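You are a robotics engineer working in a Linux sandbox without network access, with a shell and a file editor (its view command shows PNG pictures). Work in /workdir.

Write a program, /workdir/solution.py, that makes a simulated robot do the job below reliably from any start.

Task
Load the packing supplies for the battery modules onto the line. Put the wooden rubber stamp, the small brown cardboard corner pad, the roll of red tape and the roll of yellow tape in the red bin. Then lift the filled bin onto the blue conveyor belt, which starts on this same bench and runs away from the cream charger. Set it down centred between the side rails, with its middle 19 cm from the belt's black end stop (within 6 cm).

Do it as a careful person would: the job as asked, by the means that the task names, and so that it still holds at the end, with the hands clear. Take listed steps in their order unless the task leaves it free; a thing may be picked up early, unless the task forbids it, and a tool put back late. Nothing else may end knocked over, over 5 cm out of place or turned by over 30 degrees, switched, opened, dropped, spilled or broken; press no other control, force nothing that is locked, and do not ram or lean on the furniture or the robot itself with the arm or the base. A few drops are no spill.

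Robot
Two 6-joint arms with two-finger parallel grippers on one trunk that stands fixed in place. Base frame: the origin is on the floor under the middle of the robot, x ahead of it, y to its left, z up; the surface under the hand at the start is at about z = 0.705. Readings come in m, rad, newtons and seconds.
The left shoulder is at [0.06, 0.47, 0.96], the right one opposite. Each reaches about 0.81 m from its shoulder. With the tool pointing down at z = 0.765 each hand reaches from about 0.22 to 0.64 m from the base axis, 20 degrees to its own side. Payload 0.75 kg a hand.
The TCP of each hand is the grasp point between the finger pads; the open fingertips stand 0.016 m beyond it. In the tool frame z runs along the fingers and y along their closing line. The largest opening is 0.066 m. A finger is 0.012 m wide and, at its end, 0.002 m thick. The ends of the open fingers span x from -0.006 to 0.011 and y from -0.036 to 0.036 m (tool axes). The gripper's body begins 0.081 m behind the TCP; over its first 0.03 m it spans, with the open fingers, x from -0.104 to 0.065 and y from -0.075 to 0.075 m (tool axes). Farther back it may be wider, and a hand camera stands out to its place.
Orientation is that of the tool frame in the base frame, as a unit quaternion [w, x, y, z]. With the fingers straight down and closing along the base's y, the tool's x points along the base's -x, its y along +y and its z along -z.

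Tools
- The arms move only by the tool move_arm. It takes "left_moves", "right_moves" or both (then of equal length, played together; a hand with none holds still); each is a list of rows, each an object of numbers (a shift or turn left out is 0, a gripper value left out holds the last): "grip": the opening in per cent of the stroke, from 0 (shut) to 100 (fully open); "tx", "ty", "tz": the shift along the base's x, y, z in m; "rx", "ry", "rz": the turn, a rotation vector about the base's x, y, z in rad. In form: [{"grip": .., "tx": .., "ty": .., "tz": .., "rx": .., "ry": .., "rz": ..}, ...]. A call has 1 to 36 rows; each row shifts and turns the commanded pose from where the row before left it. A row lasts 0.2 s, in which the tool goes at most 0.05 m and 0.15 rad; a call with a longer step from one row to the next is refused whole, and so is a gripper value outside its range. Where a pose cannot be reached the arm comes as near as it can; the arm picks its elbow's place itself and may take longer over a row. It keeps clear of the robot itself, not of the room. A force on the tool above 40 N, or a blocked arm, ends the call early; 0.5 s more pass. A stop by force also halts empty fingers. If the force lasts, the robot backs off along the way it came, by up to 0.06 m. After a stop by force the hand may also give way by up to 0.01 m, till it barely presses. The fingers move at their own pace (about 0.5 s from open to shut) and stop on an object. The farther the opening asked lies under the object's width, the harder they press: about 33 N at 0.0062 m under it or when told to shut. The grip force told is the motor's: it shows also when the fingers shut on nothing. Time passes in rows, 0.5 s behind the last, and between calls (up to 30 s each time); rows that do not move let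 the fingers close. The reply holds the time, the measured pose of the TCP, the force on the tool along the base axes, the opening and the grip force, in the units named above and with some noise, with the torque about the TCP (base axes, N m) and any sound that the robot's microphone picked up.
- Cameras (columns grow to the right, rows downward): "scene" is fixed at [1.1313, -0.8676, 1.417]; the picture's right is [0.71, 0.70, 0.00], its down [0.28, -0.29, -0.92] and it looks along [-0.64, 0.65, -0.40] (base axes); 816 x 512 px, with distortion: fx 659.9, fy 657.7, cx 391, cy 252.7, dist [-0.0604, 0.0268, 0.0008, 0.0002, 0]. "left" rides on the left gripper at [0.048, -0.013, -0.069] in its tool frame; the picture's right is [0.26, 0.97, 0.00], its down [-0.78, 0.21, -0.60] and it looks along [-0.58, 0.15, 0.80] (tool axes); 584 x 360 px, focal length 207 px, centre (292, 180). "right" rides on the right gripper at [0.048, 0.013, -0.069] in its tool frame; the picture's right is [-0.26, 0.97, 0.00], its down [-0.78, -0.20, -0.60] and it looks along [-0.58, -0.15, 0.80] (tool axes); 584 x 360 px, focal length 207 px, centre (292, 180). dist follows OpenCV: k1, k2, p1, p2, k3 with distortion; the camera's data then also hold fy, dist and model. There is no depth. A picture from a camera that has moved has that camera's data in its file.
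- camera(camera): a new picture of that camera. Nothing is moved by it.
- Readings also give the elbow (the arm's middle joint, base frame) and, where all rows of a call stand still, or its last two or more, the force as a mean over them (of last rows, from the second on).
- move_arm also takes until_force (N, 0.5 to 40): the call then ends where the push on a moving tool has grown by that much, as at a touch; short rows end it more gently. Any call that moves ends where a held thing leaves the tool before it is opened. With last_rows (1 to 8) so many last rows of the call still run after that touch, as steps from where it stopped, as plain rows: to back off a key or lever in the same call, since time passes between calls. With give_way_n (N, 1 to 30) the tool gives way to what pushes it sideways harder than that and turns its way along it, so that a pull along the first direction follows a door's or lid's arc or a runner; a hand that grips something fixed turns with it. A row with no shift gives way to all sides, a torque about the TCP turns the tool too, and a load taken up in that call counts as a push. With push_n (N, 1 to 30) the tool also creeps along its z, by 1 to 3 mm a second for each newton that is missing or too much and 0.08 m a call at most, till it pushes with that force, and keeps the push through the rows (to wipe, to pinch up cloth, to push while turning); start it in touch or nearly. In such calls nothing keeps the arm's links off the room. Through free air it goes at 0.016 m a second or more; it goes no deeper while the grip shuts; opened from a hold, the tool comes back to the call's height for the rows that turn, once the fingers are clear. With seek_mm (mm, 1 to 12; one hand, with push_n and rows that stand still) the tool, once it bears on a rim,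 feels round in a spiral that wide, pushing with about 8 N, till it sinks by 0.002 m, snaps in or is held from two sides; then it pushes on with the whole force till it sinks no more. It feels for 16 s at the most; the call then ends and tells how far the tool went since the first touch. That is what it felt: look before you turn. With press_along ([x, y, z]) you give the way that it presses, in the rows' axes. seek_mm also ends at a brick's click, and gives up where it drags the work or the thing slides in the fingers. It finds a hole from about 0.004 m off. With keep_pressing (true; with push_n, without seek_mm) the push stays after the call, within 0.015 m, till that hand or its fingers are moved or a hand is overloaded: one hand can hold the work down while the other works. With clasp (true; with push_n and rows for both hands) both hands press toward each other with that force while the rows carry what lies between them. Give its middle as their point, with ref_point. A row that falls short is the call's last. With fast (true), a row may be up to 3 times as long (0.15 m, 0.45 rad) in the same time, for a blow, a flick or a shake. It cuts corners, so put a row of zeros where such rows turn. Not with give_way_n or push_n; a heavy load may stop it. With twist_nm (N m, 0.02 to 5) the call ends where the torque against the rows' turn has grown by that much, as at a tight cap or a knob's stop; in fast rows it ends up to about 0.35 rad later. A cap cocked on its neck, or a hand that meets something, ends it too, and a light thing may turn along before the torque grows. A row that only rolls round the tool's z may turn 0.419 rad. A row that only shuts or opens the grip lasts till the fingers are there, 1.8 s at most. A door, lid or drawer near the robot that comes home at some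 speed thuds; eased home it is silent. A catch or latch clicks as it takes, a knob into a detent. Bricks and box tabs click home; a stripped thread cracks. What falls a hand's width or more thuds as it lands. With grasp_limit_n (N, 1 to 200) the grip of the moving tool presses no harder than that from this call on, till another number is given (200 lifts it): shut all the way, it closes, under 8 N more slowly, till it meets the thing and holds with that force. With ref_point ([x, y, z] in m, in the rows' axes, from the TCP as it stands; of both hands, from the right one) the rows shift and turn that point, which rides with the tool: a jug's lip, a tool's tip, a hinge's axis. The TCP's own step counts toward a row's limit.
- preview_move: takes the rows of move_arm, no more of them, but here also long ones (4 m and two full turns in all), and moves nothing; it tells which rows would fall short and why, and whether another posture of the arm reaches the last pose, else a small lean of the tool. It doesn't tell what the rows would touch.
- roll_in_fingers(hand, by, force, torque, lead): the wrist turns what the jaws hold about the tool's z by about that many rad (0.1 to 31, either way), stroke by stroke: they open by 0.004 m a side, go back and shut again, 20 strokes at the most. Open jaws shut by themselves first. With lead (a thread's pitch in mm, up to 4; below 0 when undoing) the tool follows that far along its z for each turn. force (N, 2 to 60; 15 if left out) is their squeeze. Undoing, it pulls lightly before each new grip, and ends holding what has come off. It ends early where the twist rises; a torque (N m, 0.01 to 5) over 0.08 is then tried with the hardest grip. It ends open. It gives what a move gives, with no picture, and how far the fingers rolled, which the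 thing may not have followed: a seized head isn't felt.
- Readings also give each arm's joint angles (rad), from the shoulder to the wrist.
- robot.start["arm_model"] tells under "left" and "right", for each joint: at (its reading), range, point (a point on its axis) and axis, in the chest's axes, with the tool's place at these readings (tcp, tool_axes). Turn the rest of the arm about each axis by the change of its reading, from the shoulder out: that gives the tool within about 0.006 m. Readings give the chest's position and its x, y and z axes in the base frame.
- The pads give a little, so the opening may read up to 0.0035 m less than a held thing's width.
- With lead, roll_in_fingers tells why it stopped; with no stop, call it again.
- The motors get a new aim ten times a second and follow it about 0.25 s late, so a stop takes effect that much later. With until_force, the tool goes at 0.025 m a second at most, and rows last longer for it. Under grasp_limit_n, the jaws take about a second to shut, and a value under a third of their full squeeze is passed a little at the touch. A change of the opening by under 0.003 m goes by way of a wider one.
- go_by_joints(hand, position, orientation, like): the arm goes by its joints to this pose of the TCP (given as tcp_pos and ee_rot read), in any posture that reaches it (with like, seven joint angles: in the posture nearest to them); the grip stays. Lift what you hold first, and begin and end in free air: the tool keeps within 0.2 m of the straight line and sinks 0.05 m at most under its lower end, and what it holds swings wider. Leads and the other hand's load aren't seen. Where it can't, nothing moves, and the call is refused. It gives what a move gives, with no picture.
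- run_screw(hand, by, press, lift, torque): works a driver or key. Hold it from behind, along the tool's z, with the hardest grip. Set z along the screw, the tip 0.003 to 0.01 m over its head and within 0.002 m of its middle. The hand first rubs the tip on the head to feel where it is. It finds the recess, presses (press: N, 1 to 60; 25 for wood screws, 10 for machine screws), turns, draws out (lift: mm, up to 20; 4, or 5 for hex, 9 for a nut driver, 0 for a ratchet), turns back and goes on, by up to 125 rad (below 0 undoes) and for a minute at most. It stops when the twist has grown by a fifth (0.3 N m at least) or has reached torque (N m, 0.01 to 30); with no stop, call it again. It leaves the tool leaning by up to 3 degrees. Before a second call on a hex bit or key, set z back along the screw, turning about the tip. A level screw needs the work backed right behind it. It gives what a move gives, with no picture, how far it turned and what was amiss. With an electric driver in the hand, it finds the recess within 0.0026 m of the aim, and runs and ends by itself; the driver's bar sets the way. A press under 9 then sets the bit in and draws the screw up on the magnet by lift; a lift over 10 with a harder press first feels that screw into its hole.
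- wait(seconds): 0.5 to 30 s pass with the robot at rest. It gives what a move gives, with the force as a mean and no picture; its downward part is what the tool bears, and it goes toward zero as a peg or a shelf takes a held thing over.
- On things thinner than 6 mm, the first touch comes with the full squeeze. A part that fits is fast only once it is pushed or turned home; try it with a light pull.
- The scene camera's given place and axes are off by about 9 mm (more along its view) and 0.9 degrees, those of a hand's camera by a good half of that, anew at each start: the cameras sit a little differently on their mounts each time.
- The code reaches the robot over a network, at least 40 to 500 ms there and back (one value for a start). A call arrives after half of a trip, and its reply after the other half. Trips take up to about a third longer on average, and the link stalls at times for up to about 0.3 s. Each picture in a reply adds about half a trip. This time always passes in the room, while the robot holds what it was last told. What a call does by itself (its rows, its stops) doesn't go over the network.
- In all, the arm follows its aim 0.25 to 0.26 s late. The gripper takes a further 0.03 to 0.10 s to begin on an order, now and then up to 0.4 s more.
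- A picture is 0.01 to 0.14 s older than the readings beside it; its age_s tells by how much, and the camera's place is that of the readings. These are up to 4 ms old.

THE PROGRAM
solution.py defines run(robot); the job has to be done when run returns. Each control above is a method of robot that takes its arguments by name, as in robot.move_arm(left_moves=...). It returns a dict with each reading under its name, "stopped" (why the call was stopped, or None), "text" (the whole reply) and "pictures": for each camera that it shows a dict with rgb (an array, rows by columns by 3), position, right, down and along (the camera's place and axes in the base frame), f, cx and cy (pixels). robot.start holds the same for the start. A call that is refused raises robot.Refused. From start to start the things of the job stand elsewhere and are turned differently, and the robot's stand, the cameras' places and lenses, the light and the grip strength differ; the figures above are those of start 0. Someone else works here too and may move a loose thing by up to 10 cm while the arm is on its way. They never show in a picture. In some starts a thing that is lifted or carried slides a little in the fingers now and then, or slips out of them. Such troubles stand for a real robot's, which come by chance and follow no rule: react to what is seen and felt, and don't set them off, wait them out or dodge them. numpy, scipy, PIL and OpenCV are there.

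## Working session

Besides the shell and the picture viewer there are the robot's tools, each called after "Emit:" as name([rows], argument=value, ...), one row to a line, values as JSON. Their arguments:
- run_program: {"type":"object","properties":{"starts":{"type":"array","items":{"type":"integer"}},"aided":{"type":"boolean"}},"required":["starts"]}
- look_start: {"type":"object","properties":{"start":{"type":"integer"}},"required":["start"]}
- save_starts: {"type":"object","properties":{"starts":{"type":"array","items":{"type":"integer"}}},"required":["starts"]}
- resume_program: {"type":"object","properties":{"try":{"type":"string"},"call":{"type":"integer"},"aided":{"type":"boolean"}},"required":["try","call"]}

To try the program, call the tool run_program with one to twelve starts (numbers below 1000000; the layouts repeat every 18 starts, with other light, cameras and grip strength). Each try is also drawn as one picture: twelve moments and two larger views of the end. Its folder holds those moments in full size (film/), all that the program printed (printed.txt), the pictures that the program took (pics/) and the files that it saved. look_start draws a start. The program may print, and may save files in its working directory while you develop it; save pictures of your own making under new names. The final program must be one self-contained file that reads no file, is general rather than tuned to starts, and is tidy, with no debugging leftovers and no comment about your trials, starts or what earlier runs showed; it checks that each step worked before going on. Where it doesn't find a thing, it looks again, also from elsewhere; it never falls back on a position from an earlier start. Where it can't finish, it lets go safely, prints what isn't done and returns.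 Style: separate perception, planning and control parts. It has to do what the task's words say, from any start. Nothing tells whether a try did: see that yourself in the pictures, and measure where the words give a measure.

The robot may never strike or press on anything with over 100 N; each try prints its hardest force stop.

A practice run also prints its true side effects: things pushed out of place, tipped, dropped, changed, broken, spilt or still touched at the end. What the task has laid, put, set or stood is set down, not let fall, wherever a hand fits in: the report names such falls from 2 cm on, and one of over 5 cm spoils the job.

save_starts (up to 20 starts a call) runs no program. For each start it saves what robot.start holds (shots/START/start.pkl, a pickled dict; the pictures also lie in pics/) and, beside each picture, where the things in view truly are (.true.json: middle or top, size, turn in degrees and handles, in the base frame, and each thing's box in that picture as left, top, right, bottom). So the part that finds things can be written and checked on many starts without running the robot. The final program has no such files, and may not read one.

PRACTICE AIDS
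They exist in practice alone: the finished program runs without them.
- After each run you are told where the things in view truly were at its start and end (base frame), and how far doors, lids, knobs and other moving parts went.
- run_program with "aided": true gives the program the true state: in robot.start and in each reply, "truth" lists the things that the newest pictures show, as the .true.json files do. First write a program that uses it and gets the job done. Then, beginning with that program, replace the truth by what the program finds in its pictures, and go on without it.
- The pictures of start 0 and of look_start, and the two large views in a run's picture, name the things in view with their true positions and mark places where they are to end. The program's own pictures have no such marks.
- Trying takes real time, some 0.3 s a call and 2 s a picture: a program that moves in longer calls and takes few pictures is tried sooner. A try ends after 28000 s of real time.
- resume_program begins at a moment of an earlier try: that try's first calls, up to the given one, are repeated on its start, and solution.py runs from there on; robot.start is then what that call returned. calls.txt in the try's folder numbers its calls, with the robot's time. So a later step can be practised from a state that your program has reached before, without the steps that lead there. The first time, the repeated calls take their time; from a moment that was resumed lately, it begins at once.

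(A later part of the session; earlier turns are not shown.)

```bash
cd /workdir/dev; cat parts/a_geometry.py parts/b_models.py
```

```text
"""Load the packing supplies into the red bin, then set the bin on the conveyor.

The file has six parts: geometry, models, perception, planning, control and the job itself.
Poses are 4 x 4 matrices in the base frame, twists are a rotation vector followed by a shift,
lengths are in metres and angles in radians.
"""
from collections import namedtuple
from contextlib import suppress
from functools import lru_cache

import cv2
import numpy as np
from numpy.linalg import inv, norm
from scipy.ndimage import map_coordinates
from scipy.spatial import ConvexHull
from scipy.spatial.transform import Rotation

# ======================================================================================
# Geometry
# ======================================================================================

X, Y, Z = np.eye(3)
DEG = np.pi / 180


def unit(v):
    return v / np.maximum(norm(v, axis=-1, keepdims=True), 1e-12)


def dot(a, b):
    return (a * b).sum(-1)


def squares(*values):
    return sum(value ** 2 for value in values)


def wrap(angle):
    return (angle + np.pi) % (2 * np.pi) - np.pi


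def combinations(*values):
    """Every combination of the given values, one to a row."""
    return np.stack(np.meshgrid(*values, indexing="ij"), -1).reshape(-1, len(values)).astype(float)


def steps(radius, step):
    """Evenly spaced values from -radius to radius, zero among them."""
    count = int(radius / step + 1e-6)
    return np.arange(-count, count + 1) * step


def pose(shift=(0, 0, 0), turn=(0, 0, 0)):
    """Poses from positions and rotation vectors."""
    shift, turn = np.broadcast_arrays(np.asarray(shift, float), np.asarray(turn, float))
    out = np.tile(np.eye(4), shift.shape[:-1] + (1, 1))
    out[..., :3, :3] = Rotation.from_rotvec(turn.reshape(-1, 3).copy()).as_matrix().reshape(turn.shape + (3,))
    out[..., :3, 3] = shift
    return out


def pose_from_axes(position, axes):
    return pose(position, Rotation.from_matrix(np.transpose(axes)).as_rotvec())


def level_pose(position, yaw):
    return pose(position, np.multiply.outer(yaw, Z))


def origin(frame):
    return frame[..., :3, 3]


def heading(frame):
    return np.arctan2(frame[..., 1, 0], frame[..., 0, 0])


def slope(frame):
    return np.arccos(np.clip(frame[..., 2, 2], -1, 1))


def transform(frame, points):
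    return points @ frame[..., :3, :3].swapaxes(-1, -2) + frame[..., None, :3, 3]


def raised(frame, height):
    return pose(np.multiply.outer(height, Z)) @ frame


def turned_about(point, turn):
    return pose(point, turn) @ pose(-np.asarray(point))


def nudged(frame, twist):
    return pose(twist[3:]) @ turned_about(origin(frame), twist[:3]) @ frame


def twist_between(a, b):
    return np.r_[Rotation.from_matrix(b[:3, :3] @ a[:3, :3].T).as_rotvec(), origin(b) - origin(a)]


def mismatch(a, b, lever=0.06):
    """How far apart two poses are; a turn counts as the way that it makes at the lever's end."""
    return norm(twist_between(a, b) * np.repeat((lever, 1), 3))


def circle(radius, z, count=32, centre=(0, 0)):
    angle = np.arange(count) * 2 * np.pi / count
    return np.c_[centre[0] + radius * np.cos(angle), centre[1] + radius * np.sin(angle), np.full(count, z)]


def lathe(profile, count=32, centre=(0, 0)):
    return np.vstack([circle(radius, z, count, centre) for radius, z in profile])


def rectangle(xs, ys, z):
    return np.array([(xs[0], ys[0], z), (xs[1], ys[0], z), (xs[1], ys[1], z), (xs[0], ys[1], z)], float)


box = combinations


def along(a, b, step):
    """Points spread over the line from a to b."""
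    count = max(1, round(norm(b - a) / step))
    return a + np.outer((np.arange(count) + 0.5) / count, b - a)


def footprint_distance(corners, xy):
    """How far the points xy lie outside the outline of the corners, seen from above."""
    lines = ConvexHull(corners[:, :2]).equations
    return (xy[..., :2] @ lines[:, :2].T + lines[:, 2]).max(-1)


# ======================================================================================
# Models of the things and of the robot
# ======================================================================================

BENCH_Z = 0.705
WORK_AREA = (0.2, 0.85), (-0.62, 0.68)
FULL_OPENING = 0.066
FINGER_REACH = 0.016
PAD_MIDDLE_X = 0.0033
WRIST_LENGTH, ARM_LENGTH = 0.2, 0.606
ROBOT_BASE = box((-0.2, 0.165), (-0.7, 0.7), (0, 0.83))
FINGERS_DOWN = np.diag([-1.0, 1.0, -1.0, 1.0])

Mark = namedtuple("Mark", "start end face outward cue")
Mark.__doc__ = "A straight colour edge on a face; its cue falls in the outward direction."

Handle = namedtuple("Handle", "opening widths points yaws depth max_lean slack", defaults=((), (0,), 0, 0, 0))
Handle.__doc__ = """How a thing is gripped: the opening to come with, the range of widths that tell a hold,
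points and tool yaws in the thing's frame, how far behind the fingertips it is held, how far the hand may lean,
and how far it may stand off to one side."""


def border(corners, cue, sign=1):
    """Marks round a level polygon; the cue is high inside it, or outside for a negative sign."""
    return [Mark(a, b, Z, sign * np.cross(b - a, Z), cue) for a, b in zip(corners, np.roll(corners, -1, 0))]


class Shape:
    """Convex pieces with the edges that a camera can find on them. The origin lies under the middle.

    The pieces of `body` show against their background by `cue`; those of `bulk` only hide and obstruct.
    `probes` are points that show a cue at any yaw that the thing may have.
    `symmetry` counts the yaws at which it looks alike.
    `proof` is the share of the outline that a picture must show for the shape to count as found.
    """

    def __init__(self, body=(), bulk=(), cue=None, marks=(), step=0.005, probes=None, symmetry=1, handle=None,
                 proof=0.55):
        self.pieces = [*body, *bulk]
        self.cue, self.probes, self.symmetry, self.handle, self.proof = cue, probes, symmetry, handle, proof
        hulls = [ConvexHull(piece) for piece in self.pieces]
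        self.planes = [np.unique(hull.equations.round(7), axis=0) for hull in hulls]
        self.body_count = len(body)
        # Each row of creases and marks holds a point, the tangent there and two more directions.
        self.creases = np.reshape([row for hull in hulls[:len(body)] for row in self._creases(hull, step)], (-1, 4, 3))
        dots = [(point, mark) for mark in marks for point in along(np.array(mark.start), np.array(mark.end), step)]
        self.marks = np.reshape([(point, unit(np.subtract(mark.end, mark.start)), mark.face, mark.outward)
                                 for point, mark in dots], (-1, 4, 3))
        self.mark_cues = np.array([mark.cue for _, mark in dots], str)
        self.radius = norm(np.vstack([self.creases[:, 0], self.marks[:, 0], X * 0])[:, :2], axis=1).max()
        self.height = max((piece[:, 2].max() for piece in self.pieces), default=0.0)
        self.is_flat = self.height < 0.025
        points = np.vstack([np.empty((0, 3)), *body, self.creases[:, 0]])
        self.skin = points[np.unique(np.floor(points / 0.012), axis=0, return_index=True)[1]]

    @staticmethod
    def _creases(hull, step):
        normals = hull.equations[:, :3]
        for face, (triangle, neighbours) in enumerate(zip(hull.simplices, hull.neighbors)):
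            for corner, other in enumerate(neighbours):
                if other > face and normals[face] @ normals[other] < 0.9999:
                    a, b = hull.points[np.delete(triangle, corner)]
                    yield from ((point, unit(b - a), normals[face], normals[other]) for point in along(a, b, step))


PALLET_HALF, PALLET_HEIGHT = 0.2, 0.066
PALLET_BOARDS = (-0.2, -0.0767), (-0.0617, 0.0617), (0.0767, 0.2)


def board_edges():
    """The long sides of the outer boards are as bright as their tops, so those edges count from above or behind."""
    for xs in PALLET_BOARDS:
        for mark in border(rectangle(xs, (-PALLET_HALF, PALLET_HALF), PALLET_HEIGHT), "board"):
            outermost = abs(mark.start[0] + mark.end[0]) == 2 * PALLET_HALF
            yield mark._replace(face=0.3 * Z - unit(mark.outward)) if outermost else mark


PALLET = Shape(
    bulk=[box((-PALLET_HALF, PALLET_HALF), (-PALLET_HALF, PALLET_HALF), (0, PALLET_HEIGHT))],
    marks=board_edges(), step=0.012, proof=0.35,
    probes={"pine": box((-0.18, -0.1, 0, 0.1, 0.18), (-0.18, -0.09, 0, 0.09, 0.18), [PALLET_HEIGHT])})

# The conveyor's origin lies under the place where the middle of the bin is to stand.
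BELT_HEIGHT, END_STOP_Y, RAIL_X = 0.055, -0.19, 0.118
CONVEYOR = Shape(
    bulk=[box((-0.155, 0.155), (-0.2, 0.6), (0, BELT_HEIGHT)),
          box((-RAIL_X, RAIL_X), (END_STOP_Y - 0.02, END_STOP_Y), (0.07, 0.08)),
          box((-RAIL_X - 0.005, -RAIL_X), (-0.215, 0.6), (0, 0.118)),
          box((RAIL_X, RAIL_X + 0.005), (-0.215, 0.6), (0, 0.075)),
          box((-0.165, -RAIL_X), (-0.145, -0.105), (0, 0.16)),
          box((RAIL_X, 0.14), (-0.14, -0.11), (0, 0.16))],
    marks=[Mark((-0.11, -0.17, BELT_HEIGHT), (-0.11, 0.0, BELT_HEIGHT), X, -X, "blue"),
           Mark((-RAIL_X, -0.17, 0.118), (-RAIL_X, 0.0, 0.118), -X, -X, "blue"),
           Mark((0.11, -0.17, BELT_HEIGHT), (0.11, 0.0, BELT_HEIGHT), -X, X, "blue"),
           Mark((RAIL_X, -0.17, 0.075), (RAIL_X, 0.0, 0.075), X, X, "blue"),
           Mark((-0.1, -0.193, BELT_HEIGHT), (0.1, -0.193, BELT_HEIGHT), Y, -Y, "blue"),
           Mark((-0.1, END_STOP_Y, 0.08), (0.1, END_STOP_Y, 0.08), -Y, -Y, "blue")],
    cue="blue", step=0.008, proof=0.65,
    probes={"blue": box((-0.05, 0, 0.05), (-0.13, -0.08, 0), [BELT_HEIGHT]),
            "dark": box(steps(0.08, 0.02), [-0.2], [0.08])})

# The bench ends this far along x from the charger's middle.
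BENCH_EDGE_X = -0.29
CHARGER = Shape(
    body=[lathe([(0.053, 0.05), (0.053, 0.068)], centre=(-0.052, y)) for y in (-0.08, 0.08)], cue="dark", step=0.01,
    bulk=[box((-0.125, 0.12), (-0.17, 0.17), (0, 0.05)), box((-0.09, 0.09), (0.17, 0.176), (0, 0.045)),
          lathe([(0.019, 0.05), (0.019, 0.079)], 12, (0.055, 0.105))],
    marks=border(rectangle((0.04, 0.09), (-0.152, 0.03), 0.051), "dark"),
    probes={"dark": circle(0.049, 0.062, 12, (-0.052, 0.08))})

# The bin is low at its front, where it has a label. Its other walls are wider at the top, and its back has a ledge.
BIN_X, BIN_Y, BIN_HEIGHT, BIN_FRONT, BIN_FLOOR = 0.078, 0.133, 0.12, 0.063, 0.004
BIN_WALL_X, BIN_GRIP_DEPTH, BIN_SAG = 0.0795, 0.035, 5 * DEG
BIN_SIDE = np.vstack([rectangle((BIN_X, 0.083), (-0.137, 0.137), 0),
                      rectangle((BIN_X, 0.085), (-0.137, 0.139), BIN_HEIGHT)])
BIN_BACK = np.vstack([rectangle((-0.083, 0.083), (BIN_Y, 0.137), 0),
                      rectangle((-0.085, 0.085), (BIN_Y, 0.139), BIN_HEIGHT)])
BIN_BACK_PROBES = box(steps(0.05, 0.0125), [0.137], (0.025, 0.035, 0.045, 0.075, 0.085, 0.095, 0.105))
BIN = Shape(
    body=[BIN_SIDE, BIN_SIDE * (-1, 1, 1), BIN_BACK, box((-0.074, 0.074), (0.122, BIN_Y), (0.102, 0.113)),
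          box((-0.083, 0.083), (-0.137, -BIN_Y), (0, BIN_FRONT)),
          box((-0.083, 0.083), (-0.137, 0.137), (0, BIN_FLOOR))],
    cue="red", step=0.008, probes={"red": lathe([(0.07, 0.01), (0.04, 0.05)], 8)}, handle=Handle(0.05, (0.0012, 0.012)))

PAD = Shape(
    body=[box((-0.045, 0.045), (-0.025, 0.025), (0, 0.018))], cue="card", step=0.004, symmetry=2,
    probes={"card": lathe([(0.018, 0.018), (0.008, 0.018)], 6)},
    handle=Handle(0.063, (0.042, 0.057), np.outer(steps(0.03, 0.015), X) + 0.012 * Z,
                  depth=0.005, max_lean=8 * DEG, slack=0.003))
PAD_ON_EDGE = Shape(
    body=[box((-0.045, 0.045), (-0.009, 0.009), (0, 0.05))], cue="card", step=0.004, symmetry=2,
    probes={"card": circle(0.005, 0.04, 6)},
    handle=Handle(0.045, (0.012, 0.024), [0.04 * Z], depth=0.01, max_lean=8 * DEG))

STAMP_PIECES = [box((-0.03, 0.03), (-0.0145, 0.0145), (0.001, 0.017)),
                lathe([(0.007, 0.017), (0.007, 0.04)], 12),
                lathe([(0.008, 0.04), (0.0145, 0.053), (0.0158, 0.062), (0.013, 0.071), (0.006, 0.076)], 16)]
STAMP = Shape(
    body=STAMP_PIECES, cue="wood", step=0.004, symmetry=2, probes={"wood": lathe([(0.008, 0.062), (0.008, 0.016)], 6)},
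    handle=Handle(0.056, (0.018, 0.036), [0.062 * Z], np.arange(6) * 30 * DEG, depth=0.018))


def toppled_stamp(turn):
    """The stamp at rest after it has fallen over by the turn. It is gripped by its neck."""
    pieces = [transform(pose(turn=turn), piece - 0.03 * Z) for piece in STAMP_PIECES]
    neck = -np.vstack(pieces)[:, 2].min() * Z
    return Shape(
        body=[piece + neck for piece in pieces], cue="wood", step=0.004, probes={"wood": circle(0.004, neck[2], 6)},
        handle=Handle(0.045, (0.008, 0.034), [neck], [0, np.pi], depth=0.009, max_lean=8 * DEG))


STAMP_FORMS = STAMP, toppled_stamp(120 * DEG * unit(X + Y + Z)), toppled_stamp(108 * DEG * Y)


def tape_shapes(colour):
    """A roll lying flat, which is pinched by its wall with one finger in the core, and a roll on edge."""
    roll, ring = lathe([(0.031, 0), (0.031, 0.019)]), circle(0.025, 0.019, 12)
    upright = pose((0, 0.0095, 0.031), 90 * DEG * X)
    flat = Shape(
        body=[roll], cue=colour, step=0.006, symmetry=24, probes={colour: ring},
        marks=border(circle(0.019, 0.019), colour, -1),
        handle=Handle(0.036, (0.007, 0.022), np.outer((-0.0245, 0.0245), Y) + 0.011 * Z,
                      depth=0.006, max_lean=16 * DEG))
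    on_edge = Shape(
        body=[transform(upright, roll)], cue=colour, step=0.006, symmetry=2, probes={colour: circle(0.004, 0.057, 6)},
        handle=Handle(0.045, (0.012, 0.024), [0.055 * Z], depth=0.01, max_lean=8 * DEG))
    return flat, on_edge


@lru_cache(None)
def gripper_shape(sign, opening):
    """The gripper in its tool frame; sign is 1 for the left hand and -1 for the right one."""
    tip = np.vstack([rectangle((-0.0015, 0.0085), (0, 0.0025), FINGER_REACH),
                     rectangle((-0.022, 0.021), (0.005, 0.026), -0.04)])
    root = np.vstack([rectangle((-0.022, 0.024), (0.004, 0.026), -0.035),
                      rectangle((-0.026, 0.028), (0.002, 0.03), -0.081)])
    fingers = [(piece + opening / 2 * Y) * (1, side, 1) for piece in (tip, root) for side in (-1, 1)]
    rail = box((-0.018, 0.022), (-0.074, 0.074), (-0.105, -0.081))
    wrist = box((-0.03, 0.03), (-0.03, 0.03), (-WRIST_LENGTH - 0.03, -0.105))
    bracket = np.array([(x, y, z) for x, z in ((-0.058, -0.113), (-0.096, -0.097), (-0.106, -0.12), (-0.068, -0.138))
                        for y in (-0.023, 0.023)])
    camera = box((0.044, 0.065), (-0.003 * sign, -0.023 * sign), (-0.09, -0.068))
    shape = Shape(body=[*fingers, rail, wrist, bracket, camera], step=0.012)
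    backs = [along(finger[corner], finger[corner + 4], 0.004) for finger in fingers[:2] for corner in (2, 3)]
    shape.skin = np.vstack([shape.skin, *backs])
    return shape


def fingertip_shape():
    """The edges of the open fingers that the hand's own camera sees against the room."""
    marks = []
    for side in (-1, 1):
        near, far, outer, near_root, outer_root = (np.array([
            (-0.0014, 0, FINGER_REACH), (0.0081, 0, FINGER_REACH), (0.0081, 0.0024, FINGER_REACH),
            (-0.022, 0.0058, -0.04), (0.0145, 0.0158, -0.015)]) + FULL_OPENING / 2 * Y) * (1, side, 1)
        marks += [Mark(near, near_root, -side * Y, -X, "dark"), Mark(outer, outer_root, X, side * Y, "dark"),
                  Mark(near, far, -side * Y, Z, "dark")]
    return Shape(marks=marks, step=0.002)


class Thing:
    """Something in the room. It may lie in several ways, each with a shape of its own."""

    def __init__(self, name, *forms, frame=None, loose=True):
        self.name, self.forms, self.shape, self.frame, self.loose = name, forms, forms[0], frame, loose
        self.missing = frame is None
        self.seen = self.wedged = False
        self.refuted = []

    def refute(self):
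        """Note that a close look did not find the thing where it was thought to be."""
        self.missing = True
        self.refuted.append(origin(self.frame))

    def is_ruled_out_at(self, frame):
        return sum(norm(origin(frame) - place) < 0.015 for place in self.refuted) >= 2

    def nudge(self, twist):
        if self.frame is not None:
            self.frame = nudged(self.frame, twist)

    def pieces(self):
        return [transform(self.frame, piece) for piece in self.shape.pieces]

    def depth(self, eye, rays, body_only=False):
        """How far each ray goes from the eye till it meets the thing; pieces round the eye are left out."""
        eye, rays = (eye - origin(self.frame)) @ self.frame[:3, :3], rays @ self.frame[:3, :3]
        depth = np.full(len(rays), np.inf)
        for planes in self.shape.planes[:self.shape.body_count if body_only else None]:
            height, rate = planes[:, :3] @ eye + planes[:, 3], rays @ planes[:, :3].T
            if height.max() > 0:
                crossing = -height / np.where(abs(rate) < 1e-9, 1e-9, rate)
                enter, leave = np.where(rate < 0, crossing, 0).max(1), np.where(rate >= 0, crossing, np.inf).min(1)
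                depth = np.where(enter < leave, np.minimum(depth, enter), depth)
        return depth


class Chain:
    """The kinematics of one arm, by its six moving joints."""
    JOINTS = [0, 1, 3, 4, 5, 6]

    def __init__(self, model, chest):
        self.rest = np.array(model["at"])[self.JOINTS]
        self.axes = unit(np.array(model["axis"])[self.JOINTS])
        self.points = np.array(model["point"])[self.JOINTS] + chest
        self.tool = pose_from_axes(np.add(model["tcp"], chest), model["tool_axes"])
        self.shoulder = self.points[1]

    def forward(self, angles):
        """The tool's pose, its Jacobian and the places of the joints."""
        frame, axes, points = np.eye(4), [], []
        links = turned_about(self.points, self.axes * (angles - self.rest)[:, None])
        for axis, point, link in zip(self.axes, self.points, links):
            axes.append(frame[:3, :3] @ axis)
            points.append(frame[:3, :3] @ point + origin(frame))
            frame = frame @ link
        tool = frame @ self.tool
        return tool, np.hstack([axes, np.cross(axes, origin(tool) - points)]).T, np.array(points)

    def inverse(self, goal, angles):
        """The joint angles next to the given ones that bring the tool to the goal."""
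        for _ in range(30):
            tool, jacobian, _ = self.forward(angles)
            change = np.linalg.solve(jacobian.T @ jacobian + 1e-6 * np.eye(6), jacobian.T @ twist_between(tool, goal))
            angles = angles + change / max(1.0, abs(change).max() / 0.3)
            if abs(change).max() < 1e-3:
                break
        return angles
```

```bash
cd /workdir/dev; cat parts/c_perception.py
```

```text
# ======================================================================================
# Perception
# ======================================================================================

def ramp(value, low, high):
    return np.clip((value - low) / (high - low), 0, 1)


def likeness(*differences):
    return 1 - np.minimum(1, np.sqrt(squares(*differences)))


# Cues run from 0 to 1. They are drawn from log(red / green), log(green / blue) and log(green / white).
CUES = {
    "red": lambda r, y, g: ramp(r - 0.5 * np.maximum(y, 0), 0.05, 0.6),
    "yellow": lambda r, y, g: ramp(y - np.maximum(r, 0), 0.05, 0.5),
    "blue": lambda r, y, g: ramp(-y, 0.05, 0.4),
    "card": lambda r, y, g: likeness((r - 0.21) / 0.2, (y - 0.21) / 0.2, np.maximum(0, g + 0.35) / 0.45),
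    "wood": lambda r, y, g: likeness((r - 0.27) / 0.27, (y - 0.34) / 0.32),
    "pine": lambda r, y, g: ramp(r + y, 0.04, 0.12) * ramp(-abs(r - y), -0.3, -0.15),
    "board": lambda r, y, g: 0.7 * ramp(g + r, -0.9, 0.1) + 0.3 * likeness((r - 0.08) / 0.11, (y - 0.09) / 0.11),
    "dark": lambda r, y, g: ramp(-g - np.maximum(0, np.maximum(r, -y)), 0.35, 1.35),
}
CUE_INDEX = {cue: index for index, cue in enumerate(CUES)}

Edges = namedtuple("Edges", "points pixels normals gains cues")
Edges.__doc__ = """Outline points, their pixels, their outward normals in the picture, how far a shift of each point
moves its pixel along that normal, and their cues."""


def subset(edges, index):
    return Edges(*(field[index] for field in edges))


def log_colour(rgb):
    return np.log(cv2.GaussianBlur(rgb.astype(np.float32), (0, 0), 0.8) + 10)


def white_of(pictures):
    """The log colour of the bright neutral surfaces in one camera's pictures."""
    colours = np.vstack([log_colour(picture["rgb"])[::3, ::3].reshape(-1, 3) for picture in pictures])
    colours = colours[colours[:, 1] > np.percentile(colours[:, 1], 90) - 0.5]
    tints, cast = colours - colours[:, 1:2], np.zeros(3)
    for tolerance in (0.2, 0.08, 0.05):
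        neutral = abs(tints - cast).max(1) < tolerance
        cast = np.median(tints[neutral], axis=0)
    return cast + np.percentile(colours[neutral, 1], 70)


def stated_frame(picture):
    return pose_from_axes(picture["position"], [picture["right"], picture["down"], picture["along"]])


class View:
    """One picture, seen through the present estimate of its camera's pose."""

    def __init__(self, picture, camera):
        self.camera = camera
        self.size = np.array(picture["rgb"].shape[1::-1])
        self.matrix = np.array([[picture["f"], 0, picture["cx"]],
                                [0, picture.get("fy", picture["f"]), picture["cy"]],
                                [0, 0, 1.0]])
        self.distortion = np.array(picture.get("dist", np.zeros(5)), float)
        logs = log_colour(picture["rgb"]) - camera.white
        red, green, blue = np.moveaxis(logs, -1, 0)
        self.colour = np.exp([red, green, blue])
        self.cues = np.array([cue(red - green, green - blue, green) for cue in CUES.values()], np.float32)

    @property
    def eye(self):
        return origin(self.camera.frame)

    def project(self, points):
        """Pixels of the points; those behind the camera land far outside the picture."""
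        x, y, z = np.moveaxis((points - self.eye) @ self.camera.frame[:3, :3], -1, 0)
        x, y = np.where(z > 0.01, x, 10) / np.maximum(z, 0.01), y / np.maximum(z, 0.01)
        if self.distortion.any():
            k1, k2, p1, p2, k3 = self.distortion
            r2 = np.minimum(x * x + y * y, 1)
            scale = 1 + r2 * (k1 + r2 * (k2 + r2 * k3))
            x, y = (x * scale + 2 * p1 * x * y + p2 * (r2 + 2 * x * x),
                    y * scale + p1 * (r2 + 2 * y * y) + 2 * p2 * x * y)
        return np.stack([x, y], -1) * self.matrix.diagonal()[:2] + self.matrix[:2, 2] - 0.5

    def rays(self, pixels):
        plane = cv2.undistortPoints((pixels + 0.5).reshape(-1, 1, 2), self.matrix, self.distortion).reshape(-1, 2)
        return unit(np.c_[plane, np.ones(len(plane))]) @ self.camera.frame[:3, :3].T

    def holds(self, pixels, margin=1):
        u, v = pixels[..., 0], pixels[..., 1]
        return (u > margin) & (v > margin) & (u < self.size[0] - 1 - margin) & (v < self.size[1] - 1 - margin)

    def cue_at(self, cues, pixels):
        index = np.clip(pixels + 0.5, 0, self.size - 1).astype(int)
        return self.cues[cues, index[..., 1], index[..., 0]]

    def unhidden(self, points, things):
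        rays, distance = unit(points - self.eye), norm(points - self.eye, axis=1)
        return np.all([thing.depth(self.eye, rays) > distance - 0.004 for thing in things] + [distance > 0], axis=0)

    def outline(self, thing, others=(), whole=False):
        """The thing's edges in the picture, and the share that they make of all that face the camera."""
        shape, eye = thing.shape, (self.eye - origin(thing.frame)) @ thing.frame[:3, :3]
        facing = dot((eye - shape.creases[:, 0])[:, None], shape.creases[:, 2:])
        creases = shape.creases[facing[:, 0] * facing[:, 1] < 0]
        shown = dot(eye - shape.marks[:, 0], shape.marks[:, 2]) > 0
        rows = np.vstack([creases, shape.marks[shown]])
        painted = np.arange(len(rows)) >= len(creases)
        cues = np.array([CUE_INDEX[cue] for cue in [shape.cue] * len(creases) + list(shape.mark_cues[shown])], int)
        across = unit(np.cross(rows[:, 0] - eye, rows[:, 1]))
        across *= np.sign(dot(across, rows[:, 3] + rows[:, 2] * ~painted[:, None]))[:, None]
        points = transform(thing.frame, rows[:, 0])
        tangents, across = rows[:, 1] @ thing.frame[:3, :3].T, across @ thing.frame[:3, :3].T

        rays, aside = unit(points - self.eye), across * 2.5 / self.matrix[0, 0]
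        keep = self.unhidden(points, [thing]) & (painted | np.isinf(thing.depth(self.eye, unit(rays + aside), True)))
        total = max(1, keep.sum())
        pixels = self.project(points)
        keep &= whole | self.holds(pixels, 3)
        distance = norm(points - self.eye, axis=1)
        for other in others:
            if other is not thing and keep.any():
                inner, outer = (other.depth(self.eye, unit(rays + side * aside)) for side in (-1.2, 1.2))
                keep &= self.unhidden(points, [other]) & (np.minimum(inner, outer) > distance - 0.015)
                if other.shape.cue == shape.cue:
                    keep &= painted | np.isinf(outer)

        normals = unit(self.project(points + 1e-4 * tangents) - pixels)[:, ::-1] * (1, -1)
        gains = dot(self.project(points + 1e-4 * across) - pixels, normals)[:, None] / 1e-4
        edges = Edges(points, pixels, normals * np.sign(gains), across * abs(gains), cues)
        return subset(edges, keep), keep.sum() / total

    def contrast(self, edges, moves, slack=0.0):
        """For each move of the edges, how well the cues fall across them, give or take slack metres."""
        if not len(edges.points):
            return np.zeros(len(moves))
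        edges = subset(edges, slice(None, None, 1 + len(edges.points) // 120))
        pixels = self.project(transform(moves, edges.points))
        aside = edges.normals * np.clip(slack * norm(edges.gains, axis=1, keepdims=True), 2.0, 12.0)
        fall = self.cue_at(edges.cues, pixels - aside) - self.cue_at(edges.cues, pixels + aside)
        return (np.clip(fall / 0.45, -0.4, 1) * self.holds(pixels, 3)).mean(-1)

    def match(self, edges, reach):
        """How far along its normal each edge point finds its colour edge, and whether it finds one."""
        offsets = np.arange(-reach - 2, reach + 2.01, 0.5)
        lines = edges.pixels[:, None] + offsets[:, None] * edges.normals[:, None]
        where, inside = [lines[..., 1], lines[..., 0]], self.holds(lines)
        cue = map_coordinates(self.cues, [edges.cues[:, None] + 0 * offsets, *where], order=1, mode="nearest")
        fall = (cue[:, :-6] - cue[:, 6:]) * inside[:, :-6] * inside[:, 6:]
        offsets = offsets[3:-3]
        best = np.argmax(np.minimum(fall, 0.5) * np.exp(-0.5 * (offsets / reach) ** 2) + 0.2 * fall, axis=1)
        found = (fall[np.arange(len(best)), best] > 0.12) & (best > 0) & (best < len(offsets) - 1)
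        colour = np.array([map_coordinates(channel, where, order=1, mode="nearest") for channel in self.colour])
        steepness = ((colour[..., 2:-4] - colour[..., 4:-2]) ** 2).sum(0) * (abs(offsets - offsets[best, None]) <= 1.5)
        return dot(steepness, offsets) / np.maximum(steepness.sum(1), 1e-12), found

    def colouring(self, shape, frames, others=()):
        """How well the picture has the shape's colours at each of the poses; hidden probes count a little."""
        scores = []
        for cue, probes in shape.probes.items():
            points = transform(frames, probes)
            pixels = self.project(points)
            shown = self.holds(pixels) & self.unhidden(points.reshape(-1, 3), others).reshape(points.shape[:-1])
            scores.append(np.where(shown, self.cue_at(CUE_INDEX[cue], pixels), 0.3).mean(-1))
        return np.min(scores, axis=0)

    def flaws(self, points, cue, others):
        """How many of the points are in sight but lack the cue."""
        pixels = self.project(points)
        in_sight = self.holds(pixels, 3) & self.unhidden(points, others)
        return np.sum(in_sight & (self.cue_at(CUE_INDEX[cue], pixels) < 0.4))

    def evidence(self, thing, others):
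        """The share of the thing's outline that is in sight, and the share of that which the picture bears out."""
        edges, shown = self.outline(thing, others)
        return (shown, self.match(edges, 3)[1].mean()) if len(edges.points) >= 8 else (0.0, 0.0)


def fit_freely(views, thing, screens):
    """The thing at the pose near its last one, at any tilt, at which its outline best fits all the views."""
    shape, middle = thing.shape, origin(thing.frame) + thing.shape.height / 2 * Z

    def scores(frame, moves, slack, others=()):
        outlines = (view.outline(Thing(thing.name, shape, frame=frame), others, whole=not others) for view in views)
        return sum(view.contrast(edges, moves, slack) * np.sqrt(shown) for view, (edges, shown) in zip(views, outlines))

    shifts, rough, fine = pose(combinations(steps(0.08, 0.02), steps(0.08, 0.02), steps(0.04, 0.02))), [], []
    for turn in combinations(steps(30 * DEG, 15 * DEG), steps(45 * DEG, 15 * DEG), steps(45 * DEG, 15 * DEG)):
        frame = turned_about(middle, thing.frame[:3, :3] @ turn) @ thing.frame
        frame = raised(frame, BENCH_Z + PALLET_HEIGHT - transform(frame, shape.skin)[:, 2].min())
        score = scores(frame, shifts, 0.02)
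        rough.append((score.max(), shifts[score.argmax()] @ frame))
    ways = combinations(*[(0, -1, 1)] * 6)
    for _, frame in sorted(rough, key=lambda option: -option[0])[:12]:
        for cell in np.repeat((0.012, 0.006, 0.003, 0.0015), 3):
            turns = turned_about(origin(frame) + shape.height / 2 * Z, cell / shape.radius * ways[:, :3])
            moves = pose(cell * ways[:, 3:]) @ turns
            score = scores(frame, moves, cell, screens)
            frame = moves[score.argmax()] @ frame
        fine.append((score.max(), frame))
    return Thing(thing.name, shape, frame=max(fine, key=lambda option: option[0])[1])


class Estimator:
    """An error-state Kalman filter over blocks of six corrections each. A block takes its correction by nudge()."""

    def __init__(self, blocks):
        self.slots = {block: slice(6 * i, 6 * i + 6) for i, block in enumerate(blocks)}
        self.covariance = np.diag(np.concatenate(list(blocks.values())) ** 2)
        self.pending = np.zeros(len(self.covariance))

    def fade(self, block, keep, sigma):
        """Keep a share of what is known about the block, and add new uncertainty."""
        slot = self.slots[block]
        self.covariance[slot] *= keep
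        self.covariance[:, slot] *= keep
        self.covariance[slot, slot] += np.diag(np.square(sigma))
        self.pending[slot] *= keep

    def shift(self, change):
        self.pending += change
        for block, slot in self.slots.items():
            block.nudge(change[slot])

    def spread(self, jacobians):
        """A matrix over all blocks from the matrices of some."""
        full = np.zeros((len(next(iter(jacobians.values()))), len(self.pending)))
        for block, jacobian in jacobians.items():
            if block in self.slots:
                full[:, self.slots[block]] = jacobian
        return full

    def uncertainty(self, camera):
        jacobian = self.spread(camera.jacobians())
        return np.sqrt(np.diag(jacobian @ self.covariance @ jacobian.T))

    def explain(self, camera, twist):
        """Make the likeliest change that moves the camera by the twist."""
        jacobian = self.spread(camera.jacobians())
        self.shift(self.covariance @ jacobian.T @ np.linalg.solve(jacobian @ self.covariance @ jacobian.T, twist))

    def fit(self, view, things, others, reaches, commit=True):
        """Draw the camera and the things onto the picture's edges, searching ever fewer pixels away."""
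        prior = information = inv(self.covariance)
        for reach in reaches:
            rows, offsets, weights = [], [], []
            by_camera = self.spread(view.camera.jacobians())
            for thing in things:
                edges = view.outline(thing, others)[0]
                if len(edges.points) >= 8:
                    offset, found = view.match(edges, reach)
                    edges = subset(edges, found)
                    own, camera = (np.hstack([np.cross(edges.points - pivot, edges.gains), edges.gains])
                                   for pivot in (origin(thing.frame), view.eye))
                    rows.append(self.spread({thing: own}) - camera @ by_camera)
                    offsets.append(offset[found])
                    weights.append(np.full(found.sum(), min(1.0, 30 / len(found))))
            if not rows:
                break
            rows, offsets, weights = np.vstack(rows), np.concatenate(offsets), np.concatenate(weights)
            change = np.zeros(len(self.pending))
            for _ in range(5):
                trust = weights / (1 + ((offsets - rows @ change) / (0.4 * reach)) ** 2) ** 2
                information = rows.T @ (rows * trust[:, None]) + prior
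                change = np.linalg.solve(information, rows.T @ (trust * offsets) - prior @ self.pending)
            self.shift(change)
        if commit:
            self.covariance = inv((information + information.T) / 2)
            self.pending[:] = 0


def sigmas(tilt, yaw, across, height):
    """Uncertainties of a twist, from degrees and millimetres."""
    return np.array([tilt * DEG, tilt * DEG, yaw * DEG, across / 1000, across / 1000, height / 1000])


class FixedCamera:
    def __init__(self, frame, white):
        self.frame, self.white = frame, white

    def nudge(self, twist):
        self.frame = nudged(self.frame, twist)

    def jacobians(self):
< truncated lines 285-379 >
...f.scene = FixedCamera(stated_frame(picture), white_of([picture]))
        self.pallet = Thing("pallet", PALLET, loose=False)
        self.conveyor = Thing("conveyor", CONVEYOR, loose=False)
        self.charger = Thing("charger", CHARGER, loose=False)
        self.bin = Thing("red bin", BIN)
        self.supplies = [Thing("rubber stamp", *STAMP_FORMS), Thing("corner pad", PAD, PAD_ON_EDGE),
                         Thing("red tape", *tape_shapes("red")), Thing("yellow tape", *tape_shapes("yellow"))]
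        self.things = [self.bin, self.pallet, self.conveyor, self.charger, *self.supplies]
        self._robot, self._votes_for_turning = [], 0
        self.doubt()

    def doubt(self):
        """Keep the estimates, but trust them no more than at the start."""
        blocks = {self.scene: sigmas(0.9, 0.9, 12, 12), **{thing: self.NEWLY_FOUND for thing in self.things}}
        for hand in self.hands.values():
            blocks.update({hand.bias: hand.BIAS_SIGMA, hand.drift: hand.DRIFT_SIGMA})
        self.estimator = Estimator(blocks)

    # ---- What is where

    def placed(self, *leave_out):
        return [thing for thing in self.things if thing.frame is not None and thing not in leave_out]

    def is_in_bin(self, thing):
        if thing.frame is None or self.bin.frame is None or thing is self.bin:
            return False
        x, y, z = origin(inv(self.bin.frame) @ thing.frame)
        return abs(x) < BIN_X and abs(y) < BIN_Y and -0.01 < z < BIN_HEIGHT - 0.02

    @property
    def bin_is_full(self):
        return all(self.is_in_bin(item) for item in self.supplies)

    def riding_on(self, thing):
        """The thing and all that goes where it goes."""
        return [thing] + [item for item in self.supplies if thing is self.bin and self.is_in_bin(item)]

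    def floor_at(self, xy, thing):
        """The height at which the thing would rest with its middle at each xy."""
        floor = np.full(np.shape(xy)[:-1], BENCH_Z + PALLET_HEIGHT * (self.pallet.frame is None))
        for other in self.placed(*self.riding_on(thing)):
            bears_supplies = not other.missing and (other is self.bin or other.shape.is_flat)
            if not other.loose or (bears_supplies and thing in self.supplies):
                piece = other.pieces()[-1 if other is self.bin else other.shape.body_count * (other is self.charger)]
                up = other.frame[:3, 2]
                top = ((piece @ up).max() - xy @ up[:2]) / up[2]
                floor = np.where(footprint_distance(piece, xy) < 0, np.maximum(floor, top), floor)
        return floor if thing.loose else np.full_like(floor, BENCH_Z)

    def move(self, thing, frame):
        riders = self.riding_on(thing)[1:]
        for rider in riders:
            rider.frame = frame @ inv(thing.frame) @ rider.frame
        thing.frame = frame

    def read(self, reading):
        for hand in self.hands.values():
            hand.read(reading)
            if hand.held:
                self.move(hand.held, hand.tool @ hand.hold)

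    def take(self, hand, thing):
        hand.held, hand.hold, hand.taken_from = thing, inv(hand.tool) @ thing.frame, thing.frame

    def let_go(self, hand):
        """The held thing comes to rest on what lies under it."""
        thing, hand.held = hand.held, None
        self._settle(thing)

    def _settle(self, thing):
        position = origin(thing.frame)
        self.move(thing, level_pose((*position[:2], self.floor_at(position[:2], thing)), heading(thing.frame)))
        for rider in self.riding_on(thing):
            self.estimator.fade(rider, 0, self.SET_DOWN)

    # ---- Pictures

    def digest(self, picture, camera, focus=None):
        """Bring the camera and the things into line with a picture; the focus is searched for with more care."""
        carried = [rider for hand in self.hands.values() if hand.held for rider in self.riding_on(hand.held)]
        packed = {item: inv(self.bin.frame) @ item.frame for item in self.riding_on(self.bin)[1:]}
        landmarks = [thing for thing in self.placed(focus, *carried, *self.supplies) if not thing.missing]
        view = self._orient(picture, camera, landmarks, commit=False)
        for thing in self.things:
            if thing in self.supplies and self.pallet.frame is None:
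                break
            if thing in packed:
                thing.frame = self.bin.frame @ packed[thing]
            thing.seen = thing is focus if thing in carried else self._track(view, thing, thing is focus)
            if thing.seen and thing not in landmarks and thing not in self.supplies:
                fitted = [other for other in self.things if other is thing or other in landmarks]
                self.estimator.fit(view, fitted, self._screens(), (9, 6), commit=False)
        self.estimator.fit(view, [thing for thing in self.things if thing.seen], self._screens(), (5, 3, 2, 2))
        for item, place in packed.items():
            if not item.seen:
                item.frame = self.bin.frame @ place
        if self.bin.seen and self.bin not in carried:
            self._tell_front_from_back(view)
        return view

    def _tell_front_from_back(self, view):
        """The bin's outline is much the same either way round, but only its back is red all over."""
        turned = self.bin.frame @ pose(turn=np.pi * Z)
        as_is, if_turned = (view.flaws(transform(frame, BIN_BACK_PROBES), "red", self._screens_for(self.bin))
                            for frame in (self.bin.frame, turned))
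        self._votes_for_turning = max(self._votes_for_turning + as_is - if_turned, -5)
        if self._votes_for_turning > 8:
            self.bin.frame, self._votes_for_turning = turned, -5

    def digest_carried_bin(self, picture, hand):
        """Measure how the bin hangs in the hand. Its wall stays between the fingers; a poor fit changes nothing."""
        before = {thing: inv(self.bin.frame) @ thing.frame for thing in self.riding_on(self.bin)}
        self._age(self.scene)
        edges = View(picture, self.scene).outline(self.bin, self._screens())[0]
        slips = combinations(steps(30 * DEG, 3 * DEG), steps(9 * DEG, 3 * DEG), steps(0.02, 0.01))
        moves = raised(turned_about(origin(hand.tool), slips[:, :2] @ self.bin.frame[:3, :2].T), slips[:, 2])
        scores = View(picture, self.scene).contrast(edges, moves, 0.005) - norm(slips * (0.5, 0.8, 5), axis=1)
        self.bin.frame = moves[scores.argmax()] @ self.bin.frame
        self.estimator.fade(self.bin, 0, self.IN_HAND)
        if self.digest(picture, self.scene, self.bin).evidence(self.bin, self._screens())[1] > 0.55:
            hold = inv(hand.tool) @ self.bin.frame
            across = origin(inv(hold))[0]
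            hand.hold = hold @ pose((across - np.copysign(BIN_WALL_X, across)) * X)
        for thing, place in before.items():
            thing.frame = hand.tool @ hand.hold @ place

    def digest_stray_bin(self, shots):
        """Find the bin near its last place at any tilt, from pictures and their cameras that show it together."""
        fixtures = [thing for thing in self.placed() if not thing.loose]
        views = [self._orient(picture, camera, fixtures) for picture, camera in shots]
        screens = [other for other in self._screens() if other not in self.riding_on(self.bin)]
        trial = fit_freely(views, self.bin, screens)
        shown, agreed = np.transpose([view.evidence(trial, screens) for view in views])
        if shown @ agreed > max(0.45, 0.72 * shown.sum()):
            self.move(self.bin, trial.frame)
            self.bin.missing = False
            self.estimator.fade(self.bin, 0, self.IN_HAND)
            for view in views:
                self.estimator.fit(view, [self.bin], screens, (5, 3, 2))
            if slope(self.bin.frame) < 4 * DEG:
                self._settle(self.bin)

    def _screens(self):
        return [thing for thing in self.placed() if not thing.missing] + self._robot

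    def _orient(self, picture, camera, landmarks, commit=True):
        """A view of the picture, with its camera brought into line with the landmarks."""
        view = View(picture, camera)
        self._age(camera)
        if landmarks and camera is not self.scene:
            self._aim(view, landmarks)
        self.estimator.fit(view, landmarks, self._screens(), (9, 6, 4), commit)
        return view

    def _age(self, camera):
        """Let what is known grow a little stale, and the hand's error change with its posture."""
        self._robot = [part for hand in self.hands.values() for part in hand.parts()]
        for thing in self.placed():
            self.estimator.fade(thing, 1, self.LOOSE_CREEP if thing.loose else self.FIXED_CREEP)
        if camera is not self.scene:
            keep = np.exp(-norm(camera.angles - camera.angles_at_look) - 0.02)
            self.estimator.fade(camera.drift, keep, np.sqrt(1 - keep ** 2) * camera.DRIFT_SIGMA)
            camera.drift.angles, camera.angles_at_look = keep * camera.drift.angles, camera.angles

    def _aim(self, view, landmarks):
        """While the camera's direction is poorly known, try out turns of it."""
        span = 3 * self.estimator.uncertainty(view.camera)[:3].max()
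        if span > 3.5 * DEG:
            turns = combinations(*[steps(min(span, 9 * DEG), DEG)] * 3)
            moves = turned_about(view.eye, -turns)
            outlines = [view.outline(thing, self._screens())[0] for thing in landmarks]
            score = sum(view.contrast(edges, moves, 0.006) * np.sqrt(len(edges.points)) for edges in outlines)
            self.estimator.explain(view.camera, np.r_[turns[np.argmax(score - norm(turns, axis=1))], 0, 0, 0])

    def _track(self, view, thing, wanted):
        """Find the thing near its last place, else anywhere in the picture; tell whether it is seen.

        What has been seen in the bin is looked for only there, and is not missed: shade and other things may hide it.
        """
        shown, packed = 0.0, self.is_in_bin(thing) and not thing.missing
        if thing.frame is not None:
            shown, agreed = view.evidence(thing, self._screens())
            if not thing.missing and not wanted and (shown < 0.4 or agreed > 0.5):
                return shown > 0.1 and agreed > 0.5
            spread = 24 * DEG if thing.loose else 0
            _, trial = self._search(view, thing, thing.shape, thing.frame, 0.024, spread, self._screens())
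            in_sight, agreed = view.evidence(trial, self._screens_for(thing))
            if in_sight > (0.5 if thing.missing else 0.15) and agreed > 0.6 and not thing.is_ruled_out_at(trial.frame):
                twist, thing.missing = twist_between(thing.frame, trial.frame), False
                self.estimator.fade(thing, 1, abs(twist) / 2)
                self.estimator.shift(self.estimator.spread({thing: twist[None]})[0])
                return True
            if not thing.missing and shown < 0.15:
                return False
        trial = self._detect(view, thing, thing.forms if wanted and thing.missing else [thing.shape])
        if trial and (self.is_in_bin(trial) or not packed):
            thing.shape, thing.frame, thing.missing = trial.shape, trial.frame, False
            self.estimator.fade(thing, 0, self.NEWLY_FOUND)
            return True
        thing.missing |= shown > 0.5 and thing.loose and not packed
        return False

    def _screens_for(self, thing):
        return [other for other in self._screens() if other is not thing]

    def _detect(self, view, thing, forms):
        """The best place for the thing in the whole picture, if any; a known supply moves only on a clear sighting."""
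        screens, best, best_score = self._screens_for(thing), None, 0.22
        yaw = 0.0 if thing.frame is None else heading(thing.frame)
        least_agreement = 0.85 if thing in self.supplies and thing.frame is not None else 0.65
        for shape in forms:
            radius = 0.028 if thing in self.supplies else 0.09
            for seed in self._seeds(view, thing, shape, radius, screens):
                spread = np.pi / shape.symmetry if thing.loose else 10 * DEG
                score, trial = self._search(view, thing, shape, level_pose(seed, yaw), radius, spread)
                if score > 0.15 and not thing.is_ruled_out_at(trial.frame):
                    shown, agreed = view.evidence(trial, screens)
                    score = view.contrast(view.outline(trial, screens)[0], np.eye(4)[None])[0] * np.sqrt(shown)
                    colouring = view.colouring(shape, trial.frame, screens)
                    score *= np.sqrt(colouring)
                    credible = colouring > 0.42 and agreed > least_agreement and shown * agreed > shape.proof
                    if credible and score > best_score:
                        best, best_score = trial, score
        return best

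    def _seeds(self, view, thing, shape, spacing, screens):
        """Places, a spacing apart, where the picture has the colour that the shape would have there."""
        xy = combinations(*(np.arange(*limits, 0.008) for limits in WORK_AREA))
        places = np.c_[xy, self.floor_at(xy, thing)]
        score = view.colouring(shape, pose(places))
        places, seeds = places[np.argsort(-score)[:(score > 0.4).sum()]], []
        if thing in self.supplies:
            places = places[view.unhidden(places + shape.height * Z, screens)]
        while len(places) and len(seeds) < 60:
            seeds.append(places[0])
            places = places[norm(places - places[0], axis=1) > spacing]
        return seeds

    def _search(self, view, thing, shape, frame, radius, spread, screens=()):
        """Slide and turn the shape on its floor, in ever finer steps, to where its outline fits best.

        Of yaws that fit alike, the one that a known thing last had wins.
        """
        cell, loyalty = min(radius / 6, 0.01), 0.04 * (thing.frame is not None)
        screens = [other for other in screens if other is not thing]
        for _ in range(3):
            shifts = combinations(steps(radius, cell), steps(radius, cell), [0])
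            shifts = shifts[norm(shifts, axis=1) < radius * 1.05]
            angle = 1.4 * cell / shape.radius
            best = -np.inf, frame
            for yaw in sorted(steps(spread + angle / 2, angle), key=abs) if shape.symmetry < 24 else [0]:
                turned = turned_about(origin(frame), yaw * Z) @ frame
                edges = view.outline(Thing(thing.name, shape, frame=turned), screens, whole=not screens)[0]
                scores = view.contrast(edges, pose(shifts), 0.7 * cell)
                scores = scores - 0.3 * norm(shifts, axis=1) - loyalty * abs(yaw)
                if scores.max() > best[0]:
                    best = scores.max(), pose(shifts[scores.argmax()]) @ turned
            frame, radius, spread, cell = best[1], 1.2 * cell, 0.7 * angle, cell / 2.5
            if best[0] < 0.15:
                break
        return best[0], Thing(thing.name, shape, frame=frame)
```

```bash
cd /workdir/dev; sed -n 283,382p parts/c_perception.py
```

```text
    def jacobians(self):
        return {self: np.eye(6)}


class JointError:
    """What the true joint angles have more than their readings."""

    def __init__(self):
        self.angles = np.zeros(6)

    def nudge(self, change):
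        self.angles = self.angles + change


class Hand:
    """Where a gripper and its camera truly are, and what the gripper holds."""
    BIAS_SIGMA = np.array([1.2, 1.2, 1.2, 3.5, 3.5, 3.5]) * DEG
    DRIFT_SIGMA = np.array([0.3, 0.35, 0.35, 0.6, 0.6, 0.6]) * DEG

    def __init__(self, side, start):
        self.side, self.sign = side, 1 if side == "left" else -1
        self.chain = Chain(start["arm_model"][side], start["chest position"])
        self.bias, self.drift = JointError(), JointError()
        self.white = self.held = self.hold = self.taken_from = None
        self._solved = None, None
        self.read(start)
        self.angles_at_look = self.angles
        self.mount = inv(self.tool) @ stated_frame(start["pictures"][side])

    def read(self, reading):
        self.angles = np.array(reading[self.side + "_joint angles"])[Chain.JOINTS]
        self.opening = reading[self.side + "_width"]

    @property
    def error(self):
        return self.bias.angles + self.drift.angles

    @property
    def feels_load(self):
        """Whether the opening is what it should be with the held thing between the fingers."""
        least, most = self.held.shape.handle.widths
        return least < self.opening < most

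    def _kinematics(self):
        angles = self.angles + self.error
        if not np.array_equal(angles, self._solved[0]):
            self._solved = angles, self.chain.forward(angles)
        return self._solved[1]

    @property
    def tool(self):
        return self._kinematics()[0]

    @property
    def frame(self):
        return self.tool @ self.mount

    def jacobians(self):
        jacobian = self._kinematics()[1].copy()
        jacobian[3:] += np.cross(jacobian[:3].T, origin(self.frame) - origin(self.tool)).T
        return {self.bias: jacobian, self.drift: jacobian}

    def parts(self):
        """The gripper and the arm, as things that may stand in a camera's way."""
        shoulder, elbow, _, wrist = self._kinematics()[2][1:5]
        block = box(*[(-0.04, 0.04)] * 3)
        links = Shape(bulk=[np.vstack([a + block, b + block]) for a, b in ((shoulder, elbow), (elbow, wrist))])
        return [Thing("gripper", gripper_shape(self.sign, round(self.opening, 3)), frame=self.tool),
                Thing("arm", links, frame=np.eye(4))]

    def calibrate(self, pictures):
        """Find the camera's colour cast, and its place on the gripper from the open fingers in its pictures."""
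        self.white = white_of(pictures)
        camera = FixedCamera(self.mount, self.white)
        view = View(dict(pictures[0], rgb=np.max([picture["rgb"] for picture in pictures], axis=0)), camera)
        fingers = Thing("fingertips", fingertip_shape(), frame=np.eye(4))
        estimator = Estimator({camera: sigmas(0.3, 0.3, 4, 4)})
        shifts = combinations(*[steps(0.0135, 0.0015)] * 3)
        best = shifts[np.argmax(view.contrast(view.outline(fingers)[0], pose(-shifts), 0.001))]
        estimator.shift(np.r_[0, 0, 0, best])
        estimator.fit(view, [fingers], [], (6, 4, 3, 2))
        self.mount = camera.frame


class World:
    """All that is known about the room, kept up to date from pictures."""
    NEWLY_FOUND = sigmas(0.1, 10, 50, 1)
    SET_DOWN = sigmas(0.5, 8, 8, 1)
    IN_HAND = sigmas(5, 3, 6, 8)
    LOOSE_CREEP = sigmas(0.02, 0.7, 1.2, 0.1)
    FIXED_CREEP = sigmas(0.005, 0.03, 0.2, 0.02)

    def __init__(self, start):
        self.hands = {side: Hand(side, start) for side in ("left", "right")}
        picture = start["pictures"]["scene"]
        self.scene = FixedCamera(stated_frame(picture), white_of([picture]))
        self.pallet = Thing("pallet", PALLET, loose=False)
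        self.conveyor = Thing("conveyor", CONVEYOR, loose=False)
        self.charger = Thing("charger", CHARGER, loose=False)
```

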